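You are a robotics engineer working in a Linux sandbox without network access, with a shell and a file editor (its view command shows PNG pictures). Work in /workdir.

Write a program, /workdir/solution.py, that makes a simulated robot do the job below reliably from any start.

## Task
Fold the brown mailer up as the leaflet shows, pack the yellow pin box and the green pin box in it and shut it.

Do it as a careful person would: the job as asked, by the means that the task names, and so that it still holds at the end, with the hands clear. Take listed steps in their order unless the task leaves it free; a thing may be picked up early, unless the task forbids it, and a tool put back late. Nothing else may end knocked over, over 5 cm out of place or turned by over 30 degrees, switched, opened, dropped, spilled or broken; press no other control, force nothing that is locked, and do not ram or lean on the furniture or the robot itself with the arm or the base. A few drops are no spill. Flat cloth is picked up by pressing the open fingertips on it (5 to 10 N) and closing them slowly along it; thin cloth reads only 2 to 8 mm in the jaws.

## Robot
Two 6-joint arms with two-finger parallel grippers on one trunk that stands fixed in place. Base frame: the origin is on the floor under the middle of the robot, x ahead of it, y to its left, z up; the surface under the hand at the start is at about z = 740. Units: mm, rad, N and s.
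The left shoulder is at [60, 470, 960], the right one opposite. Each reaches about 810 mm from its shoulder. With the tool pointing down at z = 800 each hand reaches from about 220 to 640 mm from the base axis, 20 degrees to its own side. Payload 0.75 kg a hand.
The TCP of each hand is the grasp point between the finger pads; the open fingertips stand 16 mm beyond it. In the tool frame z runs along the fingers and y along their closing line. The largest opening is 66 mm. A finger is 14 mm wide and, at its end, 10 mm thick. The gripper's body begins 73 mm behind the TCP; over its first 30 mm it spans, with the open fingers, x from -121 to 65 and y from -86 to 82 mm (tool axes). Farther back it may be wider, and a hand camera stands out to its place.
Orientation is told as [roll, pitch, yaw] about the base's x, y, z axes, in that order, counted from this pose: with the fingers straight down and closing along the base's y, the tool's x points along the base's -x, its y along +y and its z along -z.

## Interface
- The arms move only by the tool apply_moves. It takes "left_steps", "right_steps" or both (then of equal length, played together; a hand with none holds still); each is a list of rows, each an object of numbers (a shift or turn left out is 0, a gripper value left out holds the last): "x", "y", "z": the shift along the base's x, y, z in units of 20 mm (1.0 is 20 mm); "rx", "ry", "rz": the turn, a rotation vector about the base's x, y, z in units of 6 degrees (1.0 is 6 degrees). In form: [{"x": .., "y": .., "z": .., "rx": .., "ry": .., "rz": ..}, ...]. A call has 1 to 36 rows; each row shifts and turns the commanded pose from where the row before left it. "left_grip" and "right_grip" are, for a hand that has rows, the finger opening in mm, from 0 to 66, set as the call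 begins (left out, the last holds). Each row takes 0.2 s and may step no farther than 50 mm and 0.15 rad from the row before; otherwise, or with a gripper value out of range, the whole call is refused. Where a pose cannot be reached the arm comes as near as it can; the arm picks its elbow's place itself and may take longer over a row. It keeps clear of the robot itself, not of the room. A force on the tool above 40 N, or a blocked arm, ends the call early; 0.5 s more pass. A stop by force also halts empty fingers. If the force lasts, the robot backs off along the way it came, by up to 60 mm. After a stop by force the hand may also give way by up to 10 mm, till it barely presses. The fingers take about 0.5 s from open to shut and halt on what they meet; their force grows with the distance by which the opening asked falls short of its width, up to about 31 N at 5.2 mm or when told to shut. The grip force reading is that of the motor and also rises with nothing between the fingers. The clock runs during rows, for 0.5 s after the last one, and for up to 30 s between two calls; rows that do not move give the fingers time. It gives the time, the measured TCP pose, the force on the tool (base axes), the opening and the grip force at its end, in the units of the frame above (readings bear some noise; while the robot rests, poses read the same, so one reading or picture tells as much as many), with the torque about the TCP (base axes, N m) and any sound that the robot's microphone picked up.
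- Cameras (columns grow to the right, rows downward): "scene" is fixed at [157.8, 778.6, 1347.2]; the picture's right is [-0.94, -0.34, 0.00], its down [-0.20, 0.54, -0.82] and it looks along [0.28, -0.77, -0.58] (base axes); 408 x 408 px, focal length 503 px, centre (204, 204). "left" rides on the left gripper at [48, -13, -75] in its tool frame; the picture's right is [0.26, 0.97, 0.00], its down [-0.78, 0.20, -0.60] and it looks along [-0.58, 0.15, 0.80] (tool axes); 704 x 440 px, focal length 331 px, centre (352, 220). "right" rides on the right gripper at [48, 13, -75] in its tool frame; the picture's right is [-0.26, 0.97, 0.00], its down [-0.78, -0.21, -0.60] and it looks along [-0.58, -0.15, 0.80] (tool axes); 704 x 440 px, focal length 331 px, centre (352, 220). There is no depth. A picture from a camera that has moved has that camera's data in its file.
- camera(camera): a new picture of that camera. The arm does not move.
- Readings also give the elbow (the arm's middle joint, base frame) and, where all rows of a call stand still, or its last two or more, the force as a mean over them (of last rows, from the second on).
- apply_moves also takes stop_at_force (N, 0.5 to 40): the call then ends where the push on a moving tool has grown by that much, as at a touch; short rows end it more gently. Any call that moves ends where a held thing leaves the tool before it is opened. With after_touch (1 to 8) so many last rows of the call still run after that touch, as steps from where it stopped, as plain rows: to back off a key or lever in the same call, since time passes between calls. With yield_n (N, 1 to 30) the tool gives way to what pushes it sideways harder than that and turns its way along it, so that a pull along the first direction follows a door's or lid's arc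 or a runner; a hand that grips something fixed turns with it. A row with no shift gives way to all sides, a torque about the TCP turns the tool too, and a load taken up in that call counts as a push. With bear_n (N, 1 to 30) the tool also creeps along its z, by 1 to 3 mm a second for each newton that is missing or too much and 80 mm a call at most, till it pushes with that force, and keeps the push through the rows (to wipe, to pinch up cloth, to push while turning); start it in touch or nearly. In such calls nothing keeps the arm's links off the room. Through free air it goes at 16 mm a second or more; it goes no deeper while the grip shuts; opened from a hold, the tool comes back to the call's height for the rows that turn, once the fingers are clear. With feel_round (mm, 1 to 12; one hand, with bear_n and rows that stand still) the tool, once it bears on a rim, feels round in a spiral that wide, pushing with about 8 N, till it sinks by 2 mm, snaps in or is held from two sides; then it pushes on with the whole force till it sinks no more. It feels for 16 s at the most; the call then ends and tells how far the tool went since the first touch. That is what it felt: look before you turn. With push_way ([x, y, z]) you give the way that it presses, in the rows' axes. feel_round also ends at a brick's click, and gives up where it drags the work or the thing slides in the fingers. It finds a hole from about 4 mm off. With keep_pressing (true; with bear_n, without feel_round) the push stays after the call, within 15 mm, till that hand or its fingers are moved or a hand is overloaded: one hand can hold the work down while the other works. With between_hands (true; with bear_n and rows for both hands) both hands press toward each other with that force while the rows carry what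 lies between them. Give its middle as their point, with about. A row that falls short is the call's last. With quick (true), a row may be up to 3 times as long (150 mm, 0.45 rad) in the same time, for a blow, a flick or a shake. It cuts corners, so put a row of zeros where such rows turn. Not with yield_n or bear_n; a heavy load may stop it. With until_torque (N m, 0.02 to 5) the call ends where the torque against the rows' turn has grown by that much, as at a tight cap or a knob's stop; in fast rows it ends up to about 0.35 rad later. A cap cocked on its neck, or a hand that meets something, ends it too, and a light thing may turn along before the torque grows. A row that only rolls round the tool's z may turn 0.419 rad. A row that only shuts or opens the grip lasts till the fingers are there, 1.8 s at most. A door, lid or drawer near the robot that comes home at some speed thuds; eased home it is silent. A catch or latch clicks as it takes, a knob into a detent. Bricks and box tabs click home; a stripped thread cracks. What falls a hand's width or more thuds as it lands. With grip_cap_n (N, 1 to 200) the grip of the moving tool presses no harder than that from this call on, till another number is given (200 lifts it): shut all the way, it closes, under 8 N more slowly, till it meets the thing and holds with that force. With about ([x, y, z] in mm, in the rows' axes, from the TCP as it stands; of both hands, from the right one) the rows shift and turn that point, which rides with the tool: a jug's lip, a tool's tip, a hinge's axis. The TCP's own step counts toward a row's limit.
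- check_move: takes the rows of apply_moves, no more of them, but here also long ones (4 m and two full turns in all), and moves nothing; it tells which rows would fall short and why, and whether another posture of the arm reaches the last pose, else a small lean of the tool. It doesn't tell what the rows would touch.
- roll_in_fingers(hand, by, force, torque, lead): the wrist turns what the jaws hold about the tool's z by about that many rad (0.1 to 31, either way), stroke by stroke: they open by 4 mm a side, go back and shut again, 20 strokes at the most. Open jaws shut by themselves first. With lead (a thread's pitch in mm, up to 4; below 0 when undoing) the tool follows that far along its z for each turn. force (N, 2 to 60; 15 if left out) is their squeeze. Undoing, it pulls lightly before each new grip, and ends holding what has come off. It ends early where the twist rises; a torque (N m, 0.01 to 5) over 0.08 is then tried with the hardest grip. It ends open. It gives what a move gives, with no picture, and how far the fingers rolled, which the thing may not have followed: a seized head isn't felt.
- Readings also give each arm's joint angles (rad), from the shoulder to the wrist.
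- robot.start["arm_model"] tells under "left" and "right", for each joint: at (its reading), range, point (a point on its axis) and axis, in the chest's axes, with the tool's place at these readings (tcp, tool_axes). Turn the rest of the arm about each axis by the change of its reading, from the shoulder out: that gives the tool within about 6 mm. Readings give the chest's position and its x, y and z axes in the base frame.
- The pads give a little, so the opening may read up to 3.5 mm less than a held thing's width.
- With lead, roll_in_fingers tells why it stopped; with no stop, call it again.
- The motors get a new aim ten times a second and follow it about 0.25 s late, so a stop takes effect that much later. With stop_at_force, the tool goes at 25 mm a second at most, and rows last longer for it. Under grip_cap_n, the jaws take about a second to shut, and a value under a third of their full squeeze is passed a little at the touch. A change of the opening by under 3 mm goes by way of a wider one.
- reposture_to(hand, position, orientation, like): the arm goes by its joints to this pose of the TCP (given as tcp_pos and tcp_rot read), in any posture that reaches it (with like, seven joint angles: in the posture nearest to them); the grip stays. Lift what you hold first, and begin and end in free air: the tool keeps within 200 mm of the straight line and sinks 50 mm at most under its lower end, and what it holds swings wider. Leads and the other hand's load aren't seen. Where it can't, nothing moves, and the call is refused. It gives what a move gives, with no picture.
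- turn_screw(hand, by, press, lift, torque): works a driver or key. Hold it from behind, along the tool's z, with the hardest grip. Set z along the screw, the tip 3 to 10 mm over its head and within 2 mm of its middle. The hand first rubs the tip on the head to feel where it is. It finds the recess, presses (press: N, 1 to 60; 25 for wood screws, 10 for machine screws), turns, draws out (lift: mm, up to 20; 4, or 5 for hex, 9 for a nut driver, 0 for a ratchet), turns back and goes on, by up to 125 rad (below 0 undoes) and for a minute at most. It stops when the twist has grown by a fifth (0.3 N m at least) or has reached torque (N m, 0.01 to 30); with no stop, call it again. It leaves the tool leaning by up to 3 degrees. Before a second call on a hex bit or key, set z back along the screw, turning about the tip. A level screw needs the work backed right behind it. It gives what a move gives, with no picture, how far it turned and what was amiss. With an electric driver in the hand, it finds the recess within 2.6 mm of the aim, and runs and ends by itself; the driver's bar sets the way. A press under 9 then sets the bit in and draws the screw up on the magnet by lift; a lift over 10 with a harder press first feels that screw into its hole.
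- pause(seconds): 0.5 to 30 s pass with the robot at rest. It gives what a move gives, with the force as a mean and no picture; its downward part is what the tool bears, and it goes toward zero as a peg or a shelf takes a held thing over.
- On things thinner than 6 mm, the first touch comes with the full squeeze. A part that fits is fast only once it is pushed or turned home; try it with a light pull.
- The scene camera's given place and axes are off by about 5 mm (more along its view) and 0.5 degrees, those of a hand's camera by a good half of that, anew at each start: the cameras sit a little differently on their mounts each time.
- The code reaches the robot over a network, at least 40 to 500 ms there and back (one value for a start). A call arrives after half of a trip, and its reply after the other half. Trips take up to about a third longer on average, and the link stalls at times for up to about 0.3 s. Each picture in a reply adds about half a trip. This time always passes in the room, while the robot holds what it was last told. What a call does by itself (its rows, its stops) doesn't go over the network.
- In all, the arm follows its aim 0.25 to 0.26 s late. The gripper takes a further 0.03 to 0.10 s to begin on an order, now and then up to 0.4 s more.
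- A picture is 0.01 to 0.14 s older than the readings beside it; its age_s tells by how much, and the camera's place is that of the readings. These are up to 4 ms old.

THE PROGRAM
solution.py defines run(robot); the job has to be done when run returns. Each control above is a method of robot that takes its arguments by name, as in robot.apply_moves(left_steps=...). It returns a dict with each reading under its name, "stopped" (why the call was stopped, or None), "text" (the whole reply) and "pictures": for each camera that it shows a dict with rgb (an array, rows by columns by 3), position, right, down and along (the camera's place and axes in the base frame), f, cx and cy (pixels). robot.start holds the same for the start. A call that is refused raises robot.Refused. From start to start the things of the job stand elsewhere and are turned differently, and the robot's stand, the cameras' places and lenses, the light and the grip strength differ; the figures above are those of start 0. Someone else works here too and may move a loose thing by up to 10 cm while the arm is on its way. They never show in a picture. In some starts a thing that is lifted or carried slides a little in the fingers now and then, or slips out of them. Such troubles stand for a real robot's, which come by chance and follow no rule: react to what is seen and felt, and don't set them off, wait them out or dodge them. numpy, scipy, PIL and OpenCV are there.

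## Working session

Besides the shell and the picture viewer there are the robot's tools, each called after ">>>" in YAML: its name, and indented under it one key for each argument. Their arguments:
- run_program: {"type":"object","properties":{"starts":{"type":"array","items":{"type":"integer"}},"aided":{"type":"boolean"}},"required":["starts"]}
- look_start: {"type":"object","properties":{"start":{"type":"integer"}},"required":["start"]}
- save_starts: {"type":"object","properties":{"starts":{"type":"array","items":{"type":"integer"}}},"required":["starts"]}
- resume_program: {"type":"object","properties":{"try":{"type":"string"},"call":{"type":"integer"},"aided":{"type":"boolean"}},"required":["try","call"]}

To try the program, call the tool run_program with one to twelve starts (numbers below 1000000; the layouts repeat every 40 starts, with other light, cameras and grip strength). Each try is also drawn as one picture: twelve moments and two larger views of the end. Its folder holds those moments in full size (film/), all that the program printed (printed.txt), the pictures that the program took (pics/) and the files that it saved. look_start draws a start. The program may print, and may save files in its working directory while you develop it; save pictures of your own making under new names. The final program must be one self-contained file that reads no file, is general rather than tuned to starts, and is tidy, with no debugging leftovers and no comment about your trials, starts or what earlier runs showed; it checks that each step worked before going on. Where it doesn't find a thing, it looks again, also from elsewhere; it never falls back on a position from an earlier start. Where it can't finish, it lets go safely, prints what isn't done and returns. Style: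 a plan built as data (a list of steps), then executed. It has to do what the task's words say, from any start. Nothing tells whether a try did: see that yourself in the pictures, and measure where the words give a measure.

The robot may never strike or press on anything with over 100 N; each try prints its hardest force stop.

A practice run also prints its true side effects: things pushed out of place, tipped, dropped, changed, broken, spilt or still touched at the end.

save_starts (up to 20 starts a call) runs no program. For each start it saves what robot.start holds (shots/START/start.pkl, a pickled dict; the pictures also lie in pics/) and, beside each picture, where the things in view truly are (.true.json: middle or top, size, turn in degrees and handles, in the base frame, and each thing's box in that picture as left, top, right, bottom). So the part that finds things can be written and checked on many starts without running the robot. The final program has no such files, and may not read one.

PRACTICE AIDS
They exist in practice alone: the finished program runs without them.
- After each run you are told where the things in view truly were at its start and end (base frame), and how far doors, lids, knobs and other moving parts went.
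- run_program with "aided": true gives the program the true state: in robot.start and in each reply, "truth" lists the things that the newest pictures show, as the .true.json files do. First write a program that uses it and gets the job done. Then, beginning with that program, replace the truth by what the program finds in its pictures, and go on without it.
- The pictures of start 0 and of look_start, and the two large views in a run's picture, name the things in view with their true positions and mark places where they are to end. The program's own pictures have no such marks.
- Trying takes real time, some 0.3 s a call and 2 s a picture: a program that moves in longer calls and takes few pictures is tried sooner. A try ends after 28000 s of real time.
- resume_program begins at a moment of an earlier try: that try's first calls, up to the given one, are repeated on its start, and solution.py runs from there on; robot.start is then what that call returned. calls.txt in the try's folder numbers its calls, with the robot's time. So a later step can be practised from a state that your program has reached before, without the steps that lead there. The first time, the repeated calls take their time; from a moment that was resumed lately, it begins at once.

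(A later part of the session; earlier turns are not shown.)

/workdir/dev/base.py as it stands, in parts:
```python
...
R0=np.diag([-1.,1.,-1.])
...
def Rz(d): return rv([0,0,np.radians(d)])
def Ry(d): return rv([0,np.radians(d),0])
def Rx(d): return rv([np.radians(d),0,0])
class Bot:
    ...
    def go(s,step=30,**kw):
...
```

View /workdir/dev/s.png

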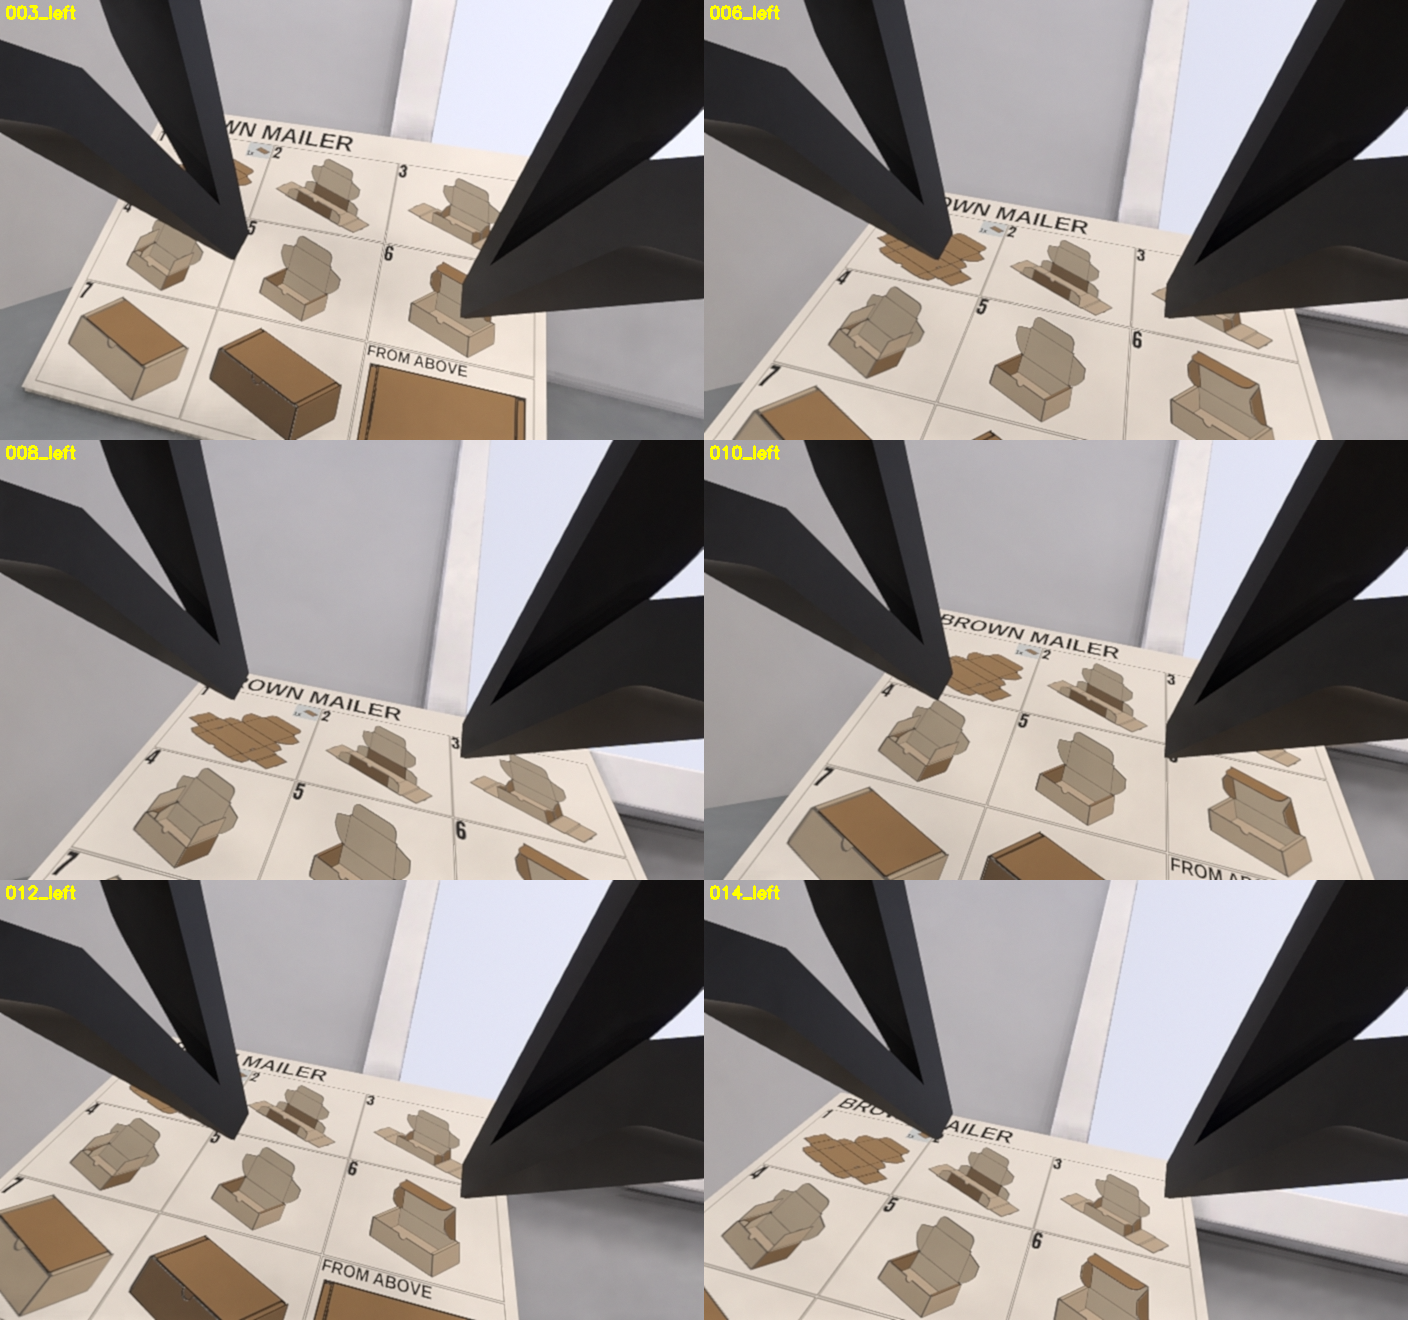

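View /workdir/dev/s2.png

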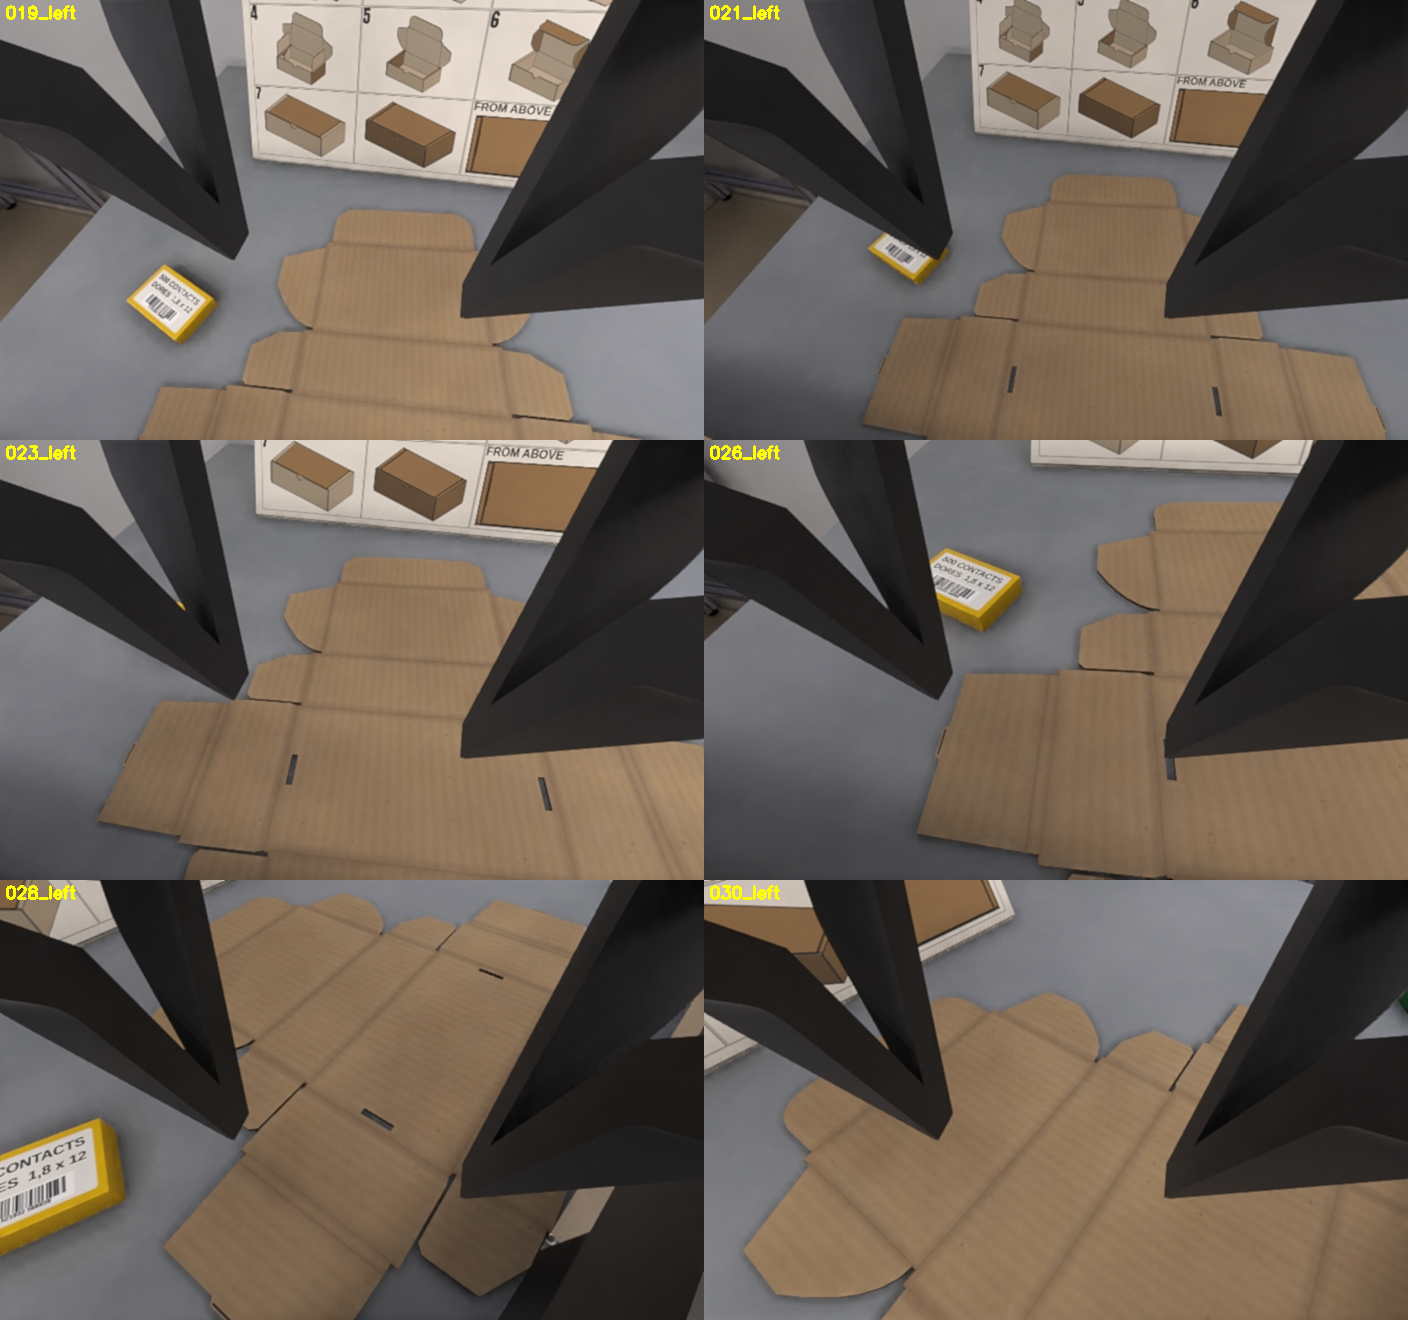

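```bash
cd /workdir; python3 - <<'E'
import cv2,numpy as np
def L(n): return cv2.imread(f'runs/005_start0/pics/{n}_left.png')[::-1,::-1]
a=L('008');b=L('010');c=L('003');d=L('012')
def crop(im,x,y,w=130): return cv2.resize(im[y-w//2:y+w//2,x-w//2:x+w//2],(520,520),interpolation=cv2.INTER_CUBIC)
S=np.vstack([np.hstack([crop(a,378,325),crop(a,532,358),crop(a,185,372)]),np.hstack([crop(b,378,338),crop(b,552,372),crop(c,128,348)])])
cv2.imwrite('dev/s.png',S)
E
```

```text
(no output)
```

View /workdir/dev/s.png

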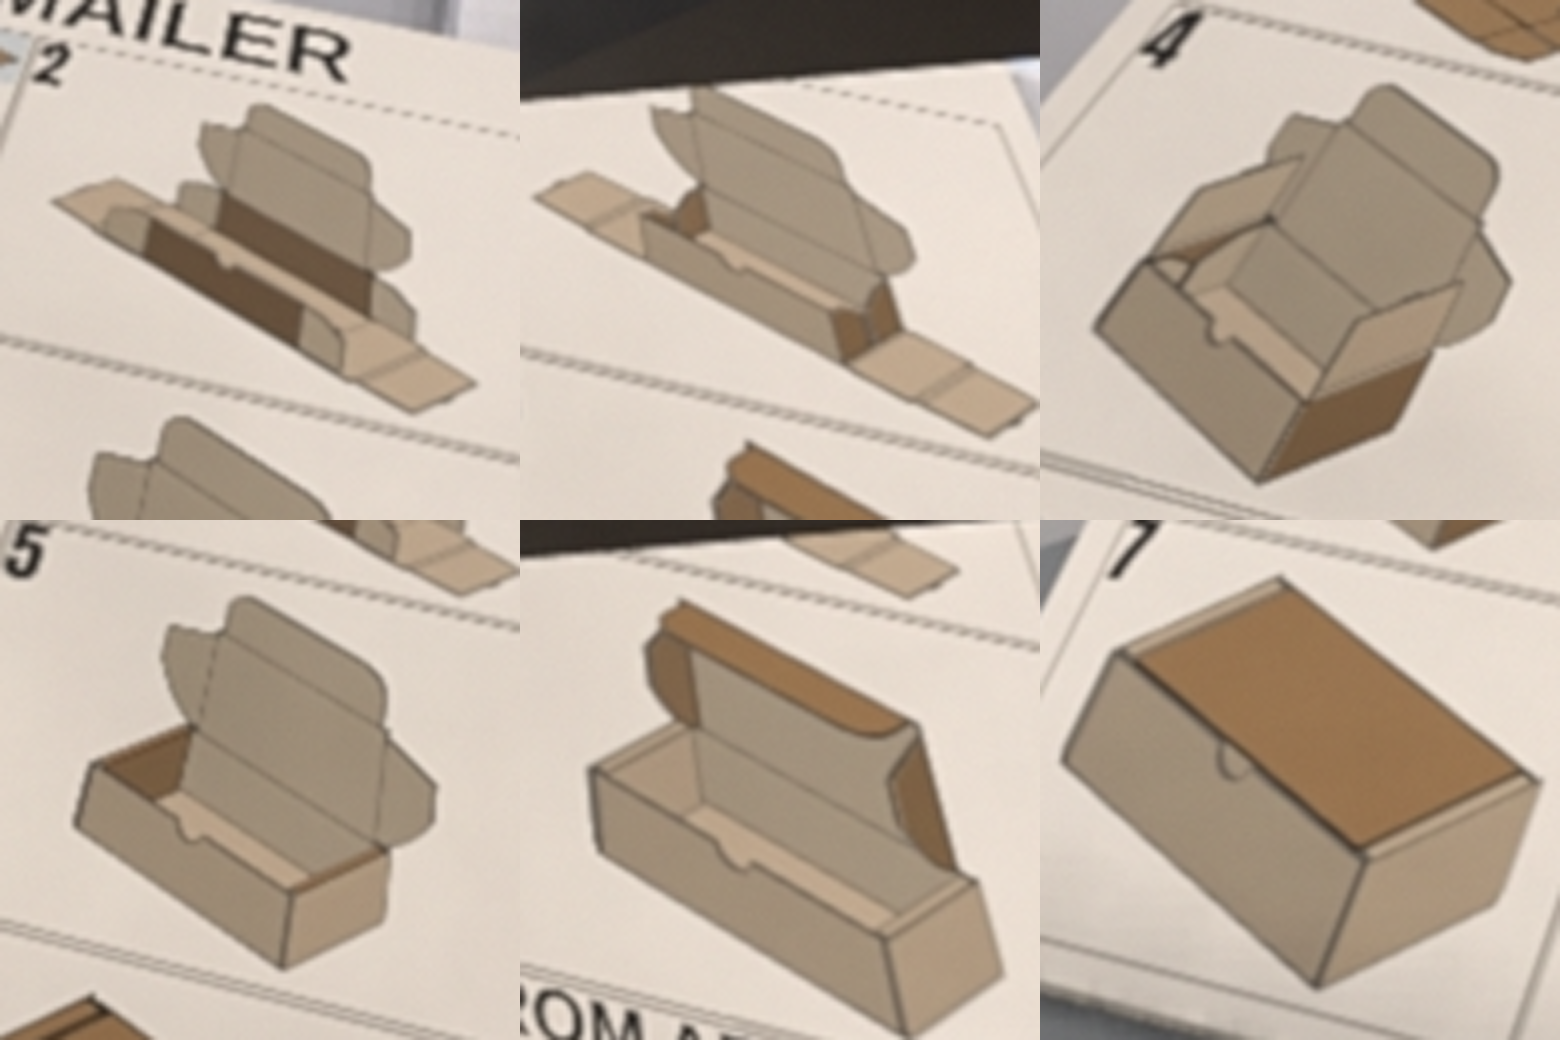

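```bash
cd /workdir; cat > dev/rect.py <<'E'
import pickle,numpy as np,cv2,sys
sys.path.insert(0,'dev')
from base import *
out=pickle.load(open('runs/005_start0/out.pkl','rb'))
c0=np.array([300,71,740.]);Rm=Rz(8.7)
def rect(p,z=3,s=2):
    xs=np.arange(280,-130,-1/s);ys=np.arange(230,-230,-1/s)
    Y,X=np.meshgrid(ys,xs)
    P=np.stack([X,Y,X*0+z],-1)@Rm.T+c0-p['position']
    w=P@p['along'];u=P@p['right']/w*p['f']+p['cx'];v=P@p['down']/w*p['f']+p['cy']
    im=cv2.remap(p['rgb'][:,:,::-1].copy(),u.astype('f4'),v.astype('f4'),cv2.INTER_CUBIC)
    for x in(-51.5,51.5,106.3,206.1): cv2.line(im,(0,int((280-x)*s)),(2000,int((280-x)*s)),(0,255,0),1)
    for y in(93.2,148.2,155.2):
        for g in(1,-1): cv2.line(im,(int((230-g*y)*s),0),(int((230-g*y)*s),2000),(0,255,0),1)
    return im
ims=[rect(out[i][1]['pictures']['left']) for i in (8,9,11,12)]
cv2.imwrite('dev/s.png',cv2.resize(np.vstack([np.hstack(ims[:2]),np.hstack(ims[2:])]),None,fx=.8,fy=.8,interpolation=cv2.INTER_AREA))
E
python3 dev/rect.py; python3 -c "import mujoco" ; python3 -c "import numba"; python3 -c "import matplotlib"; which gcc g++ cc
```

```text
Traceback (most recent call last):
  File "<string>", line 1, in <module>
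    import numba
ModuleNotFoundError: No module named 'numba'
Traceback (most recent call last):
  File "<string>", line 1, in <module>
    import matplotlib
ModuleNotFoundError: No module named 'matplotlib'
which: no gcc in (/usr/local/sbin:/usr/local/bin:/usr/sbin:/usr/bin:/sbin:/bin)
which: no g++ in (/usr/local/sbin:/usr/local/bin:/usr/sbin:/usr/bin:/sbin:/bin)
which: no cc in (/usr/local/sbin:/usr/local/bin:/usr/sbin:/usr/bin:/sbin:/bin)
```

View /workdir/dev/s.png

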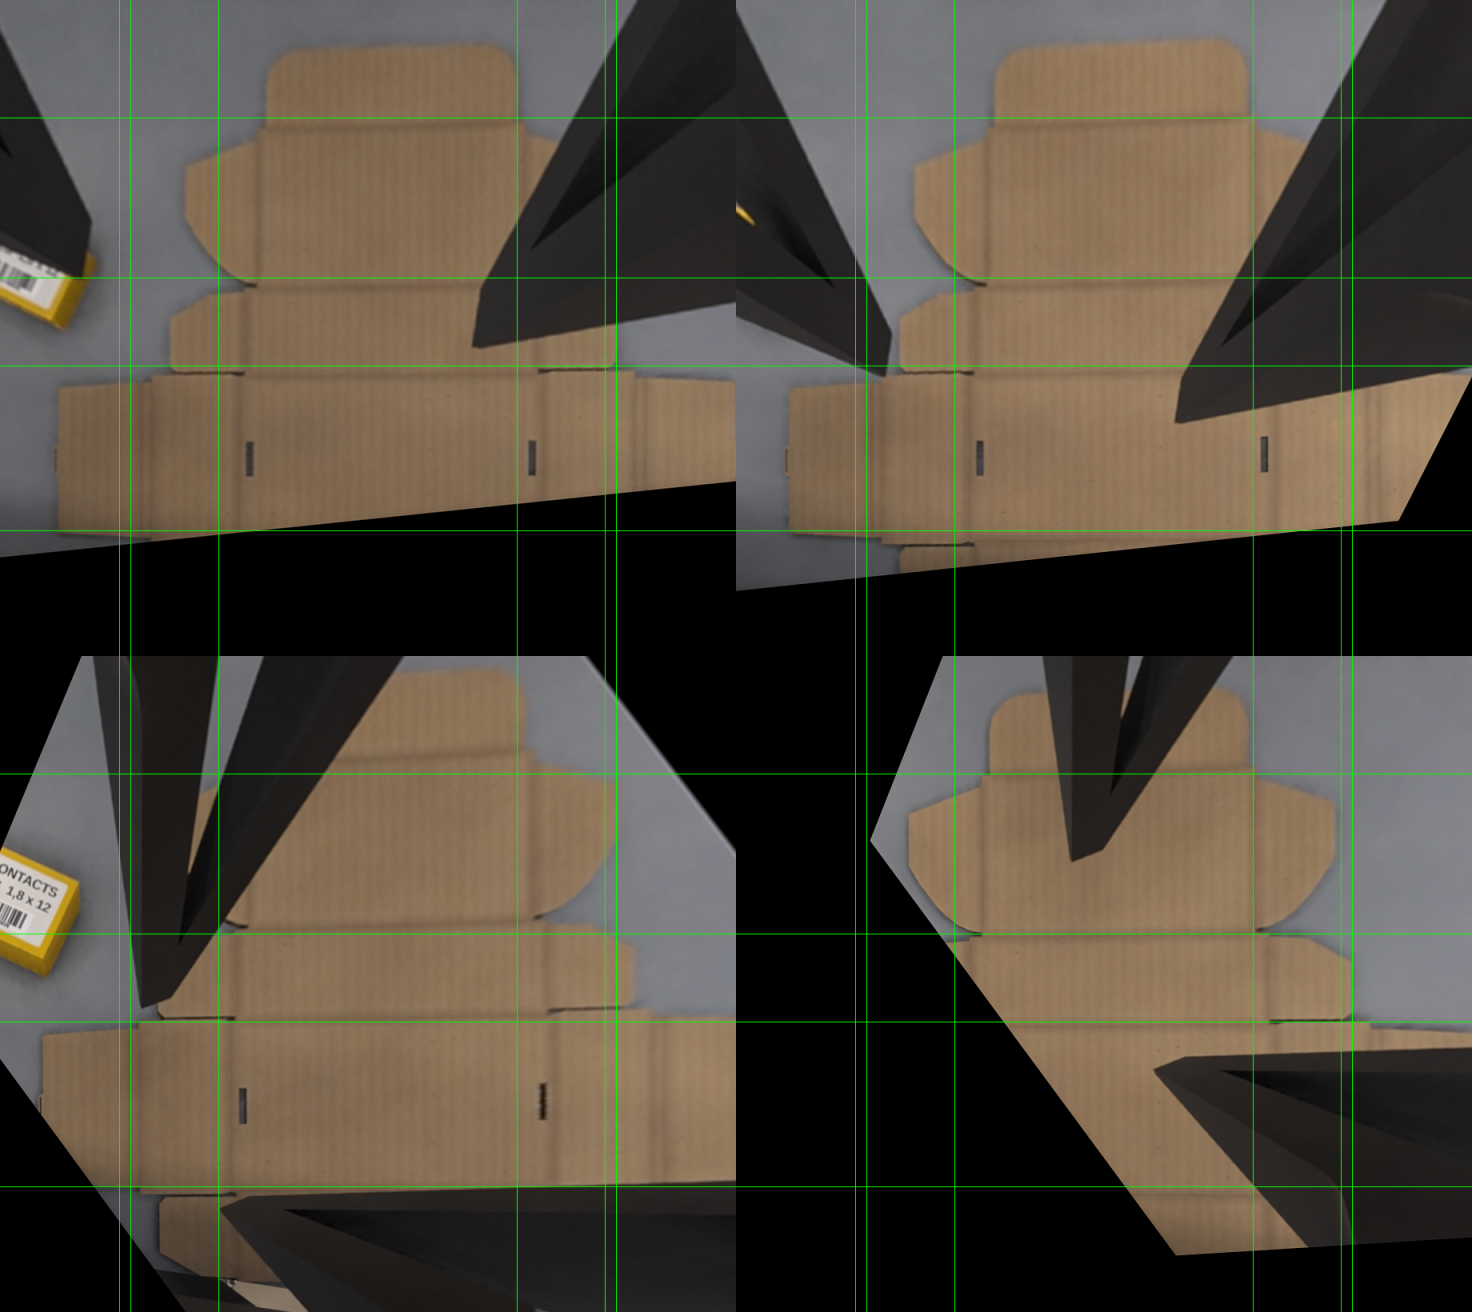

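```bash
cd /workdir; python3 -c "import mujoco;print(mujoco.__version__)"; cat > dev/vis0.py <<'E'
import numpy as np,cv2
from scipy.spatial.transform import Rotation as Rot
from scipy import ndimage as ndi
TH=2.8
HALF=[(-106,0+10),(-106,89.8),(-103,89.8),(-103,112),(-88,134.8),(-56,134.8),(-53,131),(-53,93),(-51.5,93),(-51.5,148.2),(-48,148.2),(-45,208),(-8,208),(-8,210),(8,210),(8,208),(45,208),(48,148.2),(51.5,148.2),(51.5,93),(53,93),(53,131),(56,134.8),(88,134.8),(103,112),(103,89.8),(106,89.8),(106,82),(109,90),(115,102),(128,114),(141,123),(152,126),(182,126),(197,82),(206,82),(206,78),(236,78),(245,75.5),(251.5,69),(254,60),(254,0)]
def poly(H=HALF):
    H=np.array(H,float); return np.vstack([H,(H*[1,-1])[::-1]])
def samples(P,step=3,minlen=6):
    pts=[];nr=[];idx=[]
    for i in range(len(P)-1):
        a,b=P[i],P[i+1];L=np.linalg.norm(b-a)
        if L<minlen: continue
        m=(a+b)/2
        if 50<abs(m[0])<54.5 and 90<abs(m[1])<135 and abs(a[0]-b[0])<1: continue
        t=(b-a)/L
        for s in np.arange(2,L-1.9,step): pts.append(a+t*s);nr.append([-t[1],t[0]]);idx.append(i)
    for g in(1,-1):
        for s in np.arange(-8,8.1,2):
            pts.append([s,g*(86.2-2.2)]);nr.append([0,g]);idx.append(-1)
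            pts.append([s,g*(86.2+2.2)]);nr.append([0,-g]);idx.append(-2)
        for s in(-1,0,1):
            for e in (1,-1): pts.append([e*10.5,g*86.2+s]);nr.append([-e,0]);idx.append(-3)
    return np.array(pts),np.array(nr),np.array(idx)
def brown(rgb):
    f=cv2.GaussianBlur(rgb.astype('f4'),(0,0),0.7)
    return (f[...,0]-f[...,2]), f.mean(2)
def camT(p):
    R=np.stack([p['right'],p['down'],p['along']],1);u,_,v=np.linalg.svd(R);return u@v,np.array(p['position'],float)
def proj(P,R,t,p):
    c=(P-t)@R; return np.stack([c[:,0]/c[:,2]*p['f']+p['cx']-.5,c[:,1]/c[:,2]*p['f']+p['cy']-.5],1),c[:,2]
def fit(p,R,t,S,wins=(40,30,20,12,8,5,4,4),ret=False):
    B,Lm=brown(p['rgb']);H,W=B.shape
    pts,nr,idx=S
    dark=cv2.dilate((Lm<62).astype('u1'),np.ones((5,5),'u1'))
    dark=cv2.dilate(cv2.morphologyEx(dark,cv2.MORPH_OPEN,np.ones((17,17),'u1')),np.ones((5,5),'u1'))
    for w in wins:
        z=np.where(((t[:2]-pts)*nr).sum(1)>0,0,TH)
        P=np.c_[pts,z];N=np.c_[nr,z*0];T=np.c_[nr[:,1],-nr[:,0],z*0]
        u,d=proj(P,R,t,p);tt=proj(P+T*.1,R,t,p)[0]-u;nn=proj(P+N*.1,R,t,p)[0]-u
        n=np.c_[-tt[:,1],tt[:,0]];n/=np.linalg.norm(n,axis=1)[:,None];n*=np.sign((n*nn).sum(1))[:,None]
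        s=np.arange(-w,w+.01,.5);X=u[:,None,:]+n[:,None,:]*s[None,:,None]
        pr=ndi.map_coordinates(B,[X[...,1],X[...,0]],order=1,mode='nearest')
        dk=ndi.map_coordinates(dark,[X[...,1],X[...,0]],order=0,cval=1)
        g=-ndi.gaussian_filter1d(pr,2,axis=1,order=1)*(1-dk)
        k=np.clip(g.argmax(1),1,len(s)-2);ii=np.arange(len(k));g0,g1,g2=g[ii,k-1],g[ii,k],g[ii,k+1]
        off=s[k]+.5*np.clip(.5*(g0-g2)/np.minimum(g0-2*g1+g2,-1e-6),-1,1)
        ok=(g1>1.5)&(d>20)&(g0>0)&(g2>0)&(dk[:,len(s)//2]==0)
        if w>8: ok&=idx>=0
        if ok.sum()<20: return None
        tgt=u+n*off[:,None]
        for it in range(4):
            u,_=proj(P,R,t,p);r=((tgt-u)*n).sum(1)
            J=[]
            for j in range(6):
                e=np.zeros(6);e[j]=1e-3 if j<3 else 1e-5
                J.append(((proj(P,Rot.from_rotvec(e[3:]).as_matrix()@R,t+e[:3],p)[0]-u)*n).sum(1)/e[j])
            J=np.array(J).T;c=max(w/6,.5);wt=ok/(1+(r/c)**2)
            A=J.T@(J*wt[:,None]);pri=np.diag([1/100]*3+[1/.03**2]*3)*(c*c*4 if w>8 else .01)
            x=np.linalg.solve(A+pri,J.T@(wt*r));R=Rot.from_rotvec(x[3:]).as_matrix()@R;t=t+x[:3]
    mm=r/((nn*n).sum(1)*10)
    return R,t,dict(n=int(ok.sum()),inl=int((ok&(abs(r)<1)).sum()),rms=float(np.sqrt((wt*r*r).sum()/wt.sum())),A=A,mm=mm[ok],idx=idx[ok],pts=pts[ok])
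def rect(p,R,t,s=3,z=TH,box=(270,-120,225,-225)):
    xs=np.arange(box[0],box[1],-1/s);ys=np.arange(box[2],box[3],-1/s)
    Y,X=np.meshgrid(ys,xs);P=np.stack([X,Y,X*0+z],-1)
    u,d=proj(P.reshape(-1,3),R,t,p);u[d<10]=-99;u=u.reshape(X.shape+(2,)).astype('f4')
    return cv2.remap(p['rgb'][:,:,::-1].copy(),u[...,0],u[...,1],cv2.INTER_CUBIC)
E
cat dev/base.py > solution.py; cat >> solution.py <<'E'
def run(robot):
    b=Bot(robot)
    T={t['name']:t for t in robot.start['truth']}
    c=np.array(T['brown mailer']['centre']);c[2]=740;Rm=Rz(T['brown mailer']['yaw']+90)
    rng=np.random.default_rng(1)
    out=[]
    for h,o,g in(('left','right',1),('right','left',-1)):
        b.go(**{o:([335,-g*400,1000],R0)})
        for k in range(26):
            yaw=rng.uniform(-100,30)*g; pit=rng.uniform(-25,15); rol=rng.uniform(-30,10)*g
            R=Rx(rol)@Rz(yaw)@Ry(pit)@R0
            aim=c+Rm@np.array([rng.uniform(0,120),rng.uniform(-80,120)*g,0])
            d=R@np.array([-.3,0,.95]); z=rng.uniform(60,200)
            p=aim-d*z/-d[2]; p[0]=max(p[0],270)
            r=b.go(**{h:(p,R)},step=40)
            cam=robot.camera(camera=h)['pictures'][h]
            out.append((h,b.p[h].copy(),b.R[h].copy(),{k:v for k,v in r.items() if k!='truth'},cam))
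        b.go(**{h:([335,g*400,1000],R0)})
    pickle.dump((robot.start,out),open('out.pkl','wb'))
E
sed -i 's/^            print(h,.cmd/            if 0: print(h,'"'"'cmd/' solution.py
```

```text
3.10.0
```

>>> run_program:
  starts: [38,11]
  aided: true

```text
start 38: the program ran to its end; ended at 156 s after 108 calls; force stops 0; side effects: none; picture: runs/006_start38/film.png
truly, at the start (base frame, mm): brown mailer middle [343.0, 13.0, 741.0], turned -92.0 degrees; yellow pin box middle [388.0, 283.0, 748.0], turned -130.0 degrees; brown mailer inside top [347.0, 12.0, 743.0], turned -92.0 degrees; green pin box middle [416.0, -288.0, 748.0], turned 139.0 degrees; brown mailer left outer wall middle [347.0, 133.0, 741.0], turned to -0.0 degrees (shut 90.0, open 0.0); brown mailer left wall top middle [348.0, 164.0, 741.0], turned to -0.0 degrees (shut 90.0, open 0.0); brown mailer left front ear middle [269.0, 127.0, 741.0], turned to -0.0 degrees (shut 90.0, open 0.0); brown mailer left inner wall middle [349.0, 194.0, 741.0], turned to -0.0 degrees (shut 90.0, open 0.0); brown mailer left back ear middle [424.0, 123.0, 741.0], turned to 0.0 degrees (shut 90.0, open 0.0); brown mailer front wall middle [265.0, 15.0, 741.0], turned to 0.0 degrees (shut 90.0, open 0.0); brown mailer back wall middle [423.0, 10.0, 741.0], turned to -0.0 degrees (shut 90.0, open 0.0); brown mailer left lid wing middle [503.0, 110.0, 741.0], turned to 0.0 degrees (shut 90.0, open 0.0); brown mailer right wall top middle [339.0, -139.0, 741.0], turned to -0.0 degrees (shut 90.0, open 0.0); brown mailer right outer wall middle [340.0, -108.0, 741.0], turned to -0.0 degrees (shut 90.0, open 0.0); brown mailer right inner wall middle [338.0, -169.0, 741.0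], turned to -0.0 degrees (shut 90.0, open 0.0); brown mailer right back ear middle [418.0, -102.0, 741.0], turned to 0.0 degrees (shut 90.0, open 0.0)
truly, at the end (base frame, mm): brown mailer middle [343.0, 13.0, 741.0], turned -92.0 degrees; yellow pin box middle [388.0, 283.0, 748.0], turned -130.0 degrees; brown mailer inside top [347.0, 12.0, 743.0], turned -92.0 degrees; green pin box middle [416.0, -288.0, 748.0], turned 139.0 degrees; brown mailer left inner wall middle [349.0, 194.0, 741.0], turned to -0.0 degrees (shut 90.0, open 0.0); brown mailer right inner wall middle [338.0, -169.0, 741.0], turned to -0.0 degrees (shut 90.0, open 0.0); brown mailer left wall top middle [348.0, 164.0, 741.0], turned to -0.0 degrees (shut 90.0, open 0.0); brown mailer right wall top middle [339.0, -139.0, 741.0], turned to -0.0 degrees (shut 90.0, open 0.0); brown mailer left outer wall middle [347.0, 133.0, 741.0], turned to -0.0 degrees (shut 90.0, open 0.0); brown mailer left front ear middle [269.0, 127.0, 741.0], turned to -0.0 degrees (shut 90.0, open 0.0); brown mailer right outer wall middle [340.0, -108.0, 741.0], turned to -0.0 degrees (shut 90.0, open 0.0); brown mailer left back ear middle [424.0, 123.0, 741.0], turned to 0.0 degrees (shut 90.0, open 0.0); brown mailer right front ear middle [263.0, -98.0, 741.0], turned to -0.0 degrees (shut 90.0, open 0.0); brown mailer right back ear middle [418.0, -102.0, 741.0], turned to 0.0 degrees (shut 90.0, open 0.0); brown mailer left lid wing middle [503.0, 110.0, 741.0], turned to 0.0 degrees (shut 90.0, open 0.0)
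truly, parts that move: brown mailer left outer wall turns from 90 (shut) to 0 (open) degrees: -0 at the start, -0 to -0 on the way, -0 at the end; brown mailer left wall top turns from 90 (shut) to 0 (open) degrees: -0 at the start, -0 to -0 on the way, -0 at the end; brown mailer left front ear turns from 90 (shut) to 0 (open) degrees: -0 at the start, -0 to -0 on the way, -0 at the end; brown mailer left inner wall turns from 90 (shut) to 0 (open) degrees: -0 at the start, -0 to -0 on the way, -0 at the end; brown mailer left back ear turns from 90 (shut) to 0 (open) degrees: 0 at the start, 0 to 0 on the way, 0 at the end; brown mailer front wall turns from 90 (shut) to 0 (open) degrees: 0 at the start, 0 to 0 on the way, 0 at the end; brown mailer back wall turns from 90 (shut) to 0 (open) degrees: -0 at the start, -0 to -0 on the way, -0 at the end; brown mailer left lid wing turns from 90 (shut) to 0 (open) degrees: 0 at the start, 0 to 0 on the way, 0 at the end

start 11: the program ran to its end; ended at 159 s after 108 calls; force stops 0; side effects: none; picture: runs/006_start11/film.png
truly, at the start (base frame, mm): brown mailer middle [352.0, 0.0, 741.0], turned -88.0 degrees; yellow pin box middle [477.0, 322.0, 748.0], turned 151.0 degrees; brown mailer inside top [356.0, 0.0, 743.0], turned -88.0 degrees; green pin box middle [354.0, -289.0, 748.0], turned -131.0 degrees; brown mailer left outer wall middle [348.0, 121.0, 741.0], turned to -0.0 degrees (shut 90.0, open 0.0); brown mailer left wall top middle [347.0, 152.0, 741.0], turned to -0.0 degrees (shut 90.0, open 0.0); brown mailer left inner wall middle [346.0, 182.0, 741.0], turned to -0.0 degrees (shut 90.0, open 0.0); brown mailer left front ear middle [271.0, 110.0, 741.0], turned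 to -0.0 degrees (shut 90.0, open 0.0); brown mailer left back ear middle [426.0, 115.0, 741.0], turned to 0.0 degrees (shut 90.0, open 0.0); brown mailer front wall middle [273.0, -2.0, 741.0], turned to 0.0 degrees (shut 90.0, open 0.0); brown mailer back wall middle [431.0, 2.0, 741.0], turned to -0.0 degrees (shut 90.0, open 0.0); brown mailer left lid wing middle [506.0, 107.0, 741.0], turned to 0.0 degrees (shut 90.0, open 0.0); brown mailer right outer wall middle [356.0, -121.0, 741.0], turned to -0.0 degrees (shut 90.0, open 0.0); brown mailer right wall top middle [356.0, -152.0, 741.0], turned to -0.0 degrees (shut 90.0, open 0.0); brown mailer right front ear middle [278.0, -115.0, 741.0], turned to -0.0 degrees (shut 90.0, open 0.0); brown mailer right inner wall middle [357.0, -182.0, 741.0], turned to -0.0 degrees (shut 90.0, open 0.0)
truly, at the end (base frame, mm): brown mailer middle [352.0, 0.0, 741.0], turned -88.0 degrees; yellow pin box middle [477.0, 322.0, 748.0], turned 151.0 degrees; brown mailer inside top [356.0, 0.0, 743.0], turned -88.0 degrees; green pin box middle [354.0, -289.0, 748.0], turned -131.0 degrees; brown mailer left inner wall middle [346.0, 182.0, 741.0], turned to -0.0 degrees (shut 90.0, open 0.0); brown mailer right inner wall middle [357.0, -182.0, 741.0], turned to -0.0 degrees (shut 90.0, open 0.0); brown mailer left wall top middle [347.0, 152.0, 741.0], turned to -0.0 degrees (shut 90.0, open 0.0); brown mailer right wall top middle [356.0, -152.0, 741.0], turned to -0.0 degrees (shut 90.0, open 0.0); brown mailer left outer wall middle [348.0, 121.0, 741.0], turned to -0.0 degrees (shut 90.0, open 0.0); brown mailer right outer wall middle [356.0, -121.0, 741.0], turned to -0.0 degrees (shut 90.0, open 0.0); brown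 mailer right front ear middle [278.0, -115.0, 741.0], turned to -0.0 degrees (shut 90.0, open 0.0); brown mailer left front ear middle [271.0, 110.0, 741.0], turned to -0.0 degrees (shut 90.0, open 0.0); brown mailer left back ear middle [426.0, 115.0, 741.0], turned to 0.0 degrees (shut 90.0, open 0.0); brown mailer right back ear middle [433.0, -110.0, 741.0], turned to 0.0 degrees (shut 90.0, open 0.0)
truly, parts that move: brown mailer left outer wall turns from 90 (shut) to 0 (open) degrees: -0 at the start, -0 to -0 on the way, -0 at the end; brown mailer left wall top turns from 90 (shut) to 0 (open) degrees: -0 at the start, -0 to -0 on the way, -0 at the end; brown mailer left inner wall turns from 90 (shut) to 0 (open) degrees: -0 at the start, -0 to -0 on the way, -0 at the end; brown mailer left front ear turns from 90 (shut) to 0 (open) degrees: -0 at the start, -0 to -0 on the way, -0 at the end; brown mailer left back ear turns from 90 (shut) to 0 (open) degrees: 0 at the start, 0 to 0 on the way, 0 at the end; brown mailer front wall turns from 90 (shut) to 0 (open) degrees: 0 at the start, 0 to 0 on the way, 0 at the end; brown mailer back wall turns from 90 (shut) to 0 (open) degrees: -0 at the start, -0 to -0 on the way, -0 at the end; brown mailer left lid wing turns from 90 (shut) to 0 (open) degrees: 0 at the start, 0 to 0 on the way, 0 at the end
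```

```bash
cd /workdir; cat > dev/cal1.py <<'E'
import sys;sys.path.insert(0,'dev')
from base import *; from vis0 import *
import collections
def mpose(st):
    T={t['name']:t for t in st['truth']}
    c=np.array(T['brown mailer']['centre']);c[2]=740
    d=np.array(T['brown mailer left inner wall']['handles'][0])-T['brown mailer right inner wall']['handles'][0]
    return c,Rz(np.degrees(np.arctan2(d[1],d[0]))-90)
if __name__=='__main__':
  S=samples(poly());acc=0;cnt=0;E=collections.defaultdict(list);res={}
  for run in ['006_start38','006_start11']:
    st,out=pickle.load(open(f'runs/{run}/out.pkl','rb'));c,Rm=mpose(st);res[run]=[]
    for h,p,R,r,cam in out:
        Rc,tc=camT(cam);R1=Rm.T@Rc;t1=Rm.T@(tc-c)
        f=fit(cam,R1,t1,S)
        if f is None: continue
        R2,t2,q=f
        dR=np.degrees(Rot.from_matrix(R1.T@R2).as_rotvec())
        if run[-1]=='8':print(h,q['n'],q['inl'],round(q['rms'],2),np.round(t2-t1,1),np.round(dR,1))
        if q['inl']>80 and q['inl']>.6*q['n']:
            res[run].append((h,p,R,r,Rc,tc,Rm@R2,Rm@t2+c,q['A']))
            im=rect(cam,R2,t2).astype('f4');w=(im.mean(2)>70)*1.
            w=cv2.erode(w,np.ones((3,3)))/np.linalg.norm(t2-[50,0,0])**4
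            acc=acc+im*w[...,None];cnt=cnt+w
  pickle.dump(res,open('dev/cal1.pkl','wb'))
  im=(acc/np.maximum(cnt,1e-20)[...,None]).astype('u1')
  cv2.imwrite('dev/ortho.png',im)
  P=poly();cv2.polylines(im,[np.round(np.c_[(225-P[:,1])*3,(270-P[:,0])*3]).astype('i4')],True,(0,255,0),1)
  cv2.imwrite('dev/s.png',im)
E
python3 dev/cal1.py | awk 'NR%3==0'
```

```text
left 174 112 0.55 [-12.2 -16.1  -6.8] [-3.4  2.7  3.1]
left 284 226 0.51 [ -8.2 -14.5  -1.9] [-4.2 -1.9  1.4]
left 173 126 0.54 [-18.5 -21.8  -9.5] [-3.2  6.   1.5]
left 147 102 0.56 [-18.4 -19.3  -8.6] [-4.7  5.   2.1]
left 259 212 0.47 [-11.3 -13.3  -2.8] [-2.2 -4.7 -2.6]
left 172 121 0.54 [-7.8 -9.5 -8.3] [-4.  -3.8 -1.9]
left 198 132 0.5 [ -9.8 -13.4  -9.6] [-5.8 -0.   0.2]
left 209 152 0.5 [-10.9 -11.3  -5.4] [-3.2 -3.4  1.4]
right 287 232 0.47 [ 2.5  0.2 -3.4] [-1.6  0.5  2.2]
right 304 252 0.47 [ 8.9  0.5 -2.7] [-1.1  0.3  2.6]
right 213 175 0.5 [7.1 2.2 0.2] [0.6 0.2 2.3]
right 280 195 0.6 [ 5.5 -3.6 -5.5] [-0.2  2.3  1.6]
right 395 308 0.47 [3.9 3.9 0.4] [-2.9 -0.4  0.9]
right 158 118 0.52 [ 9.  -1.7 -4.2] [ 0.5 -0.2  2.3]
right 158 118 0.49 [ 12.4 -11.8  -7.1] [ 0.3 -1.7  1.2]
right 276 192 0.52 [ 7.3 -2.5 -3. ] [0.9 1.  2.6]
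right 261 179 0.51 [ 8.4 -1.6 -4.2] [1.  1.3 2.4]
```

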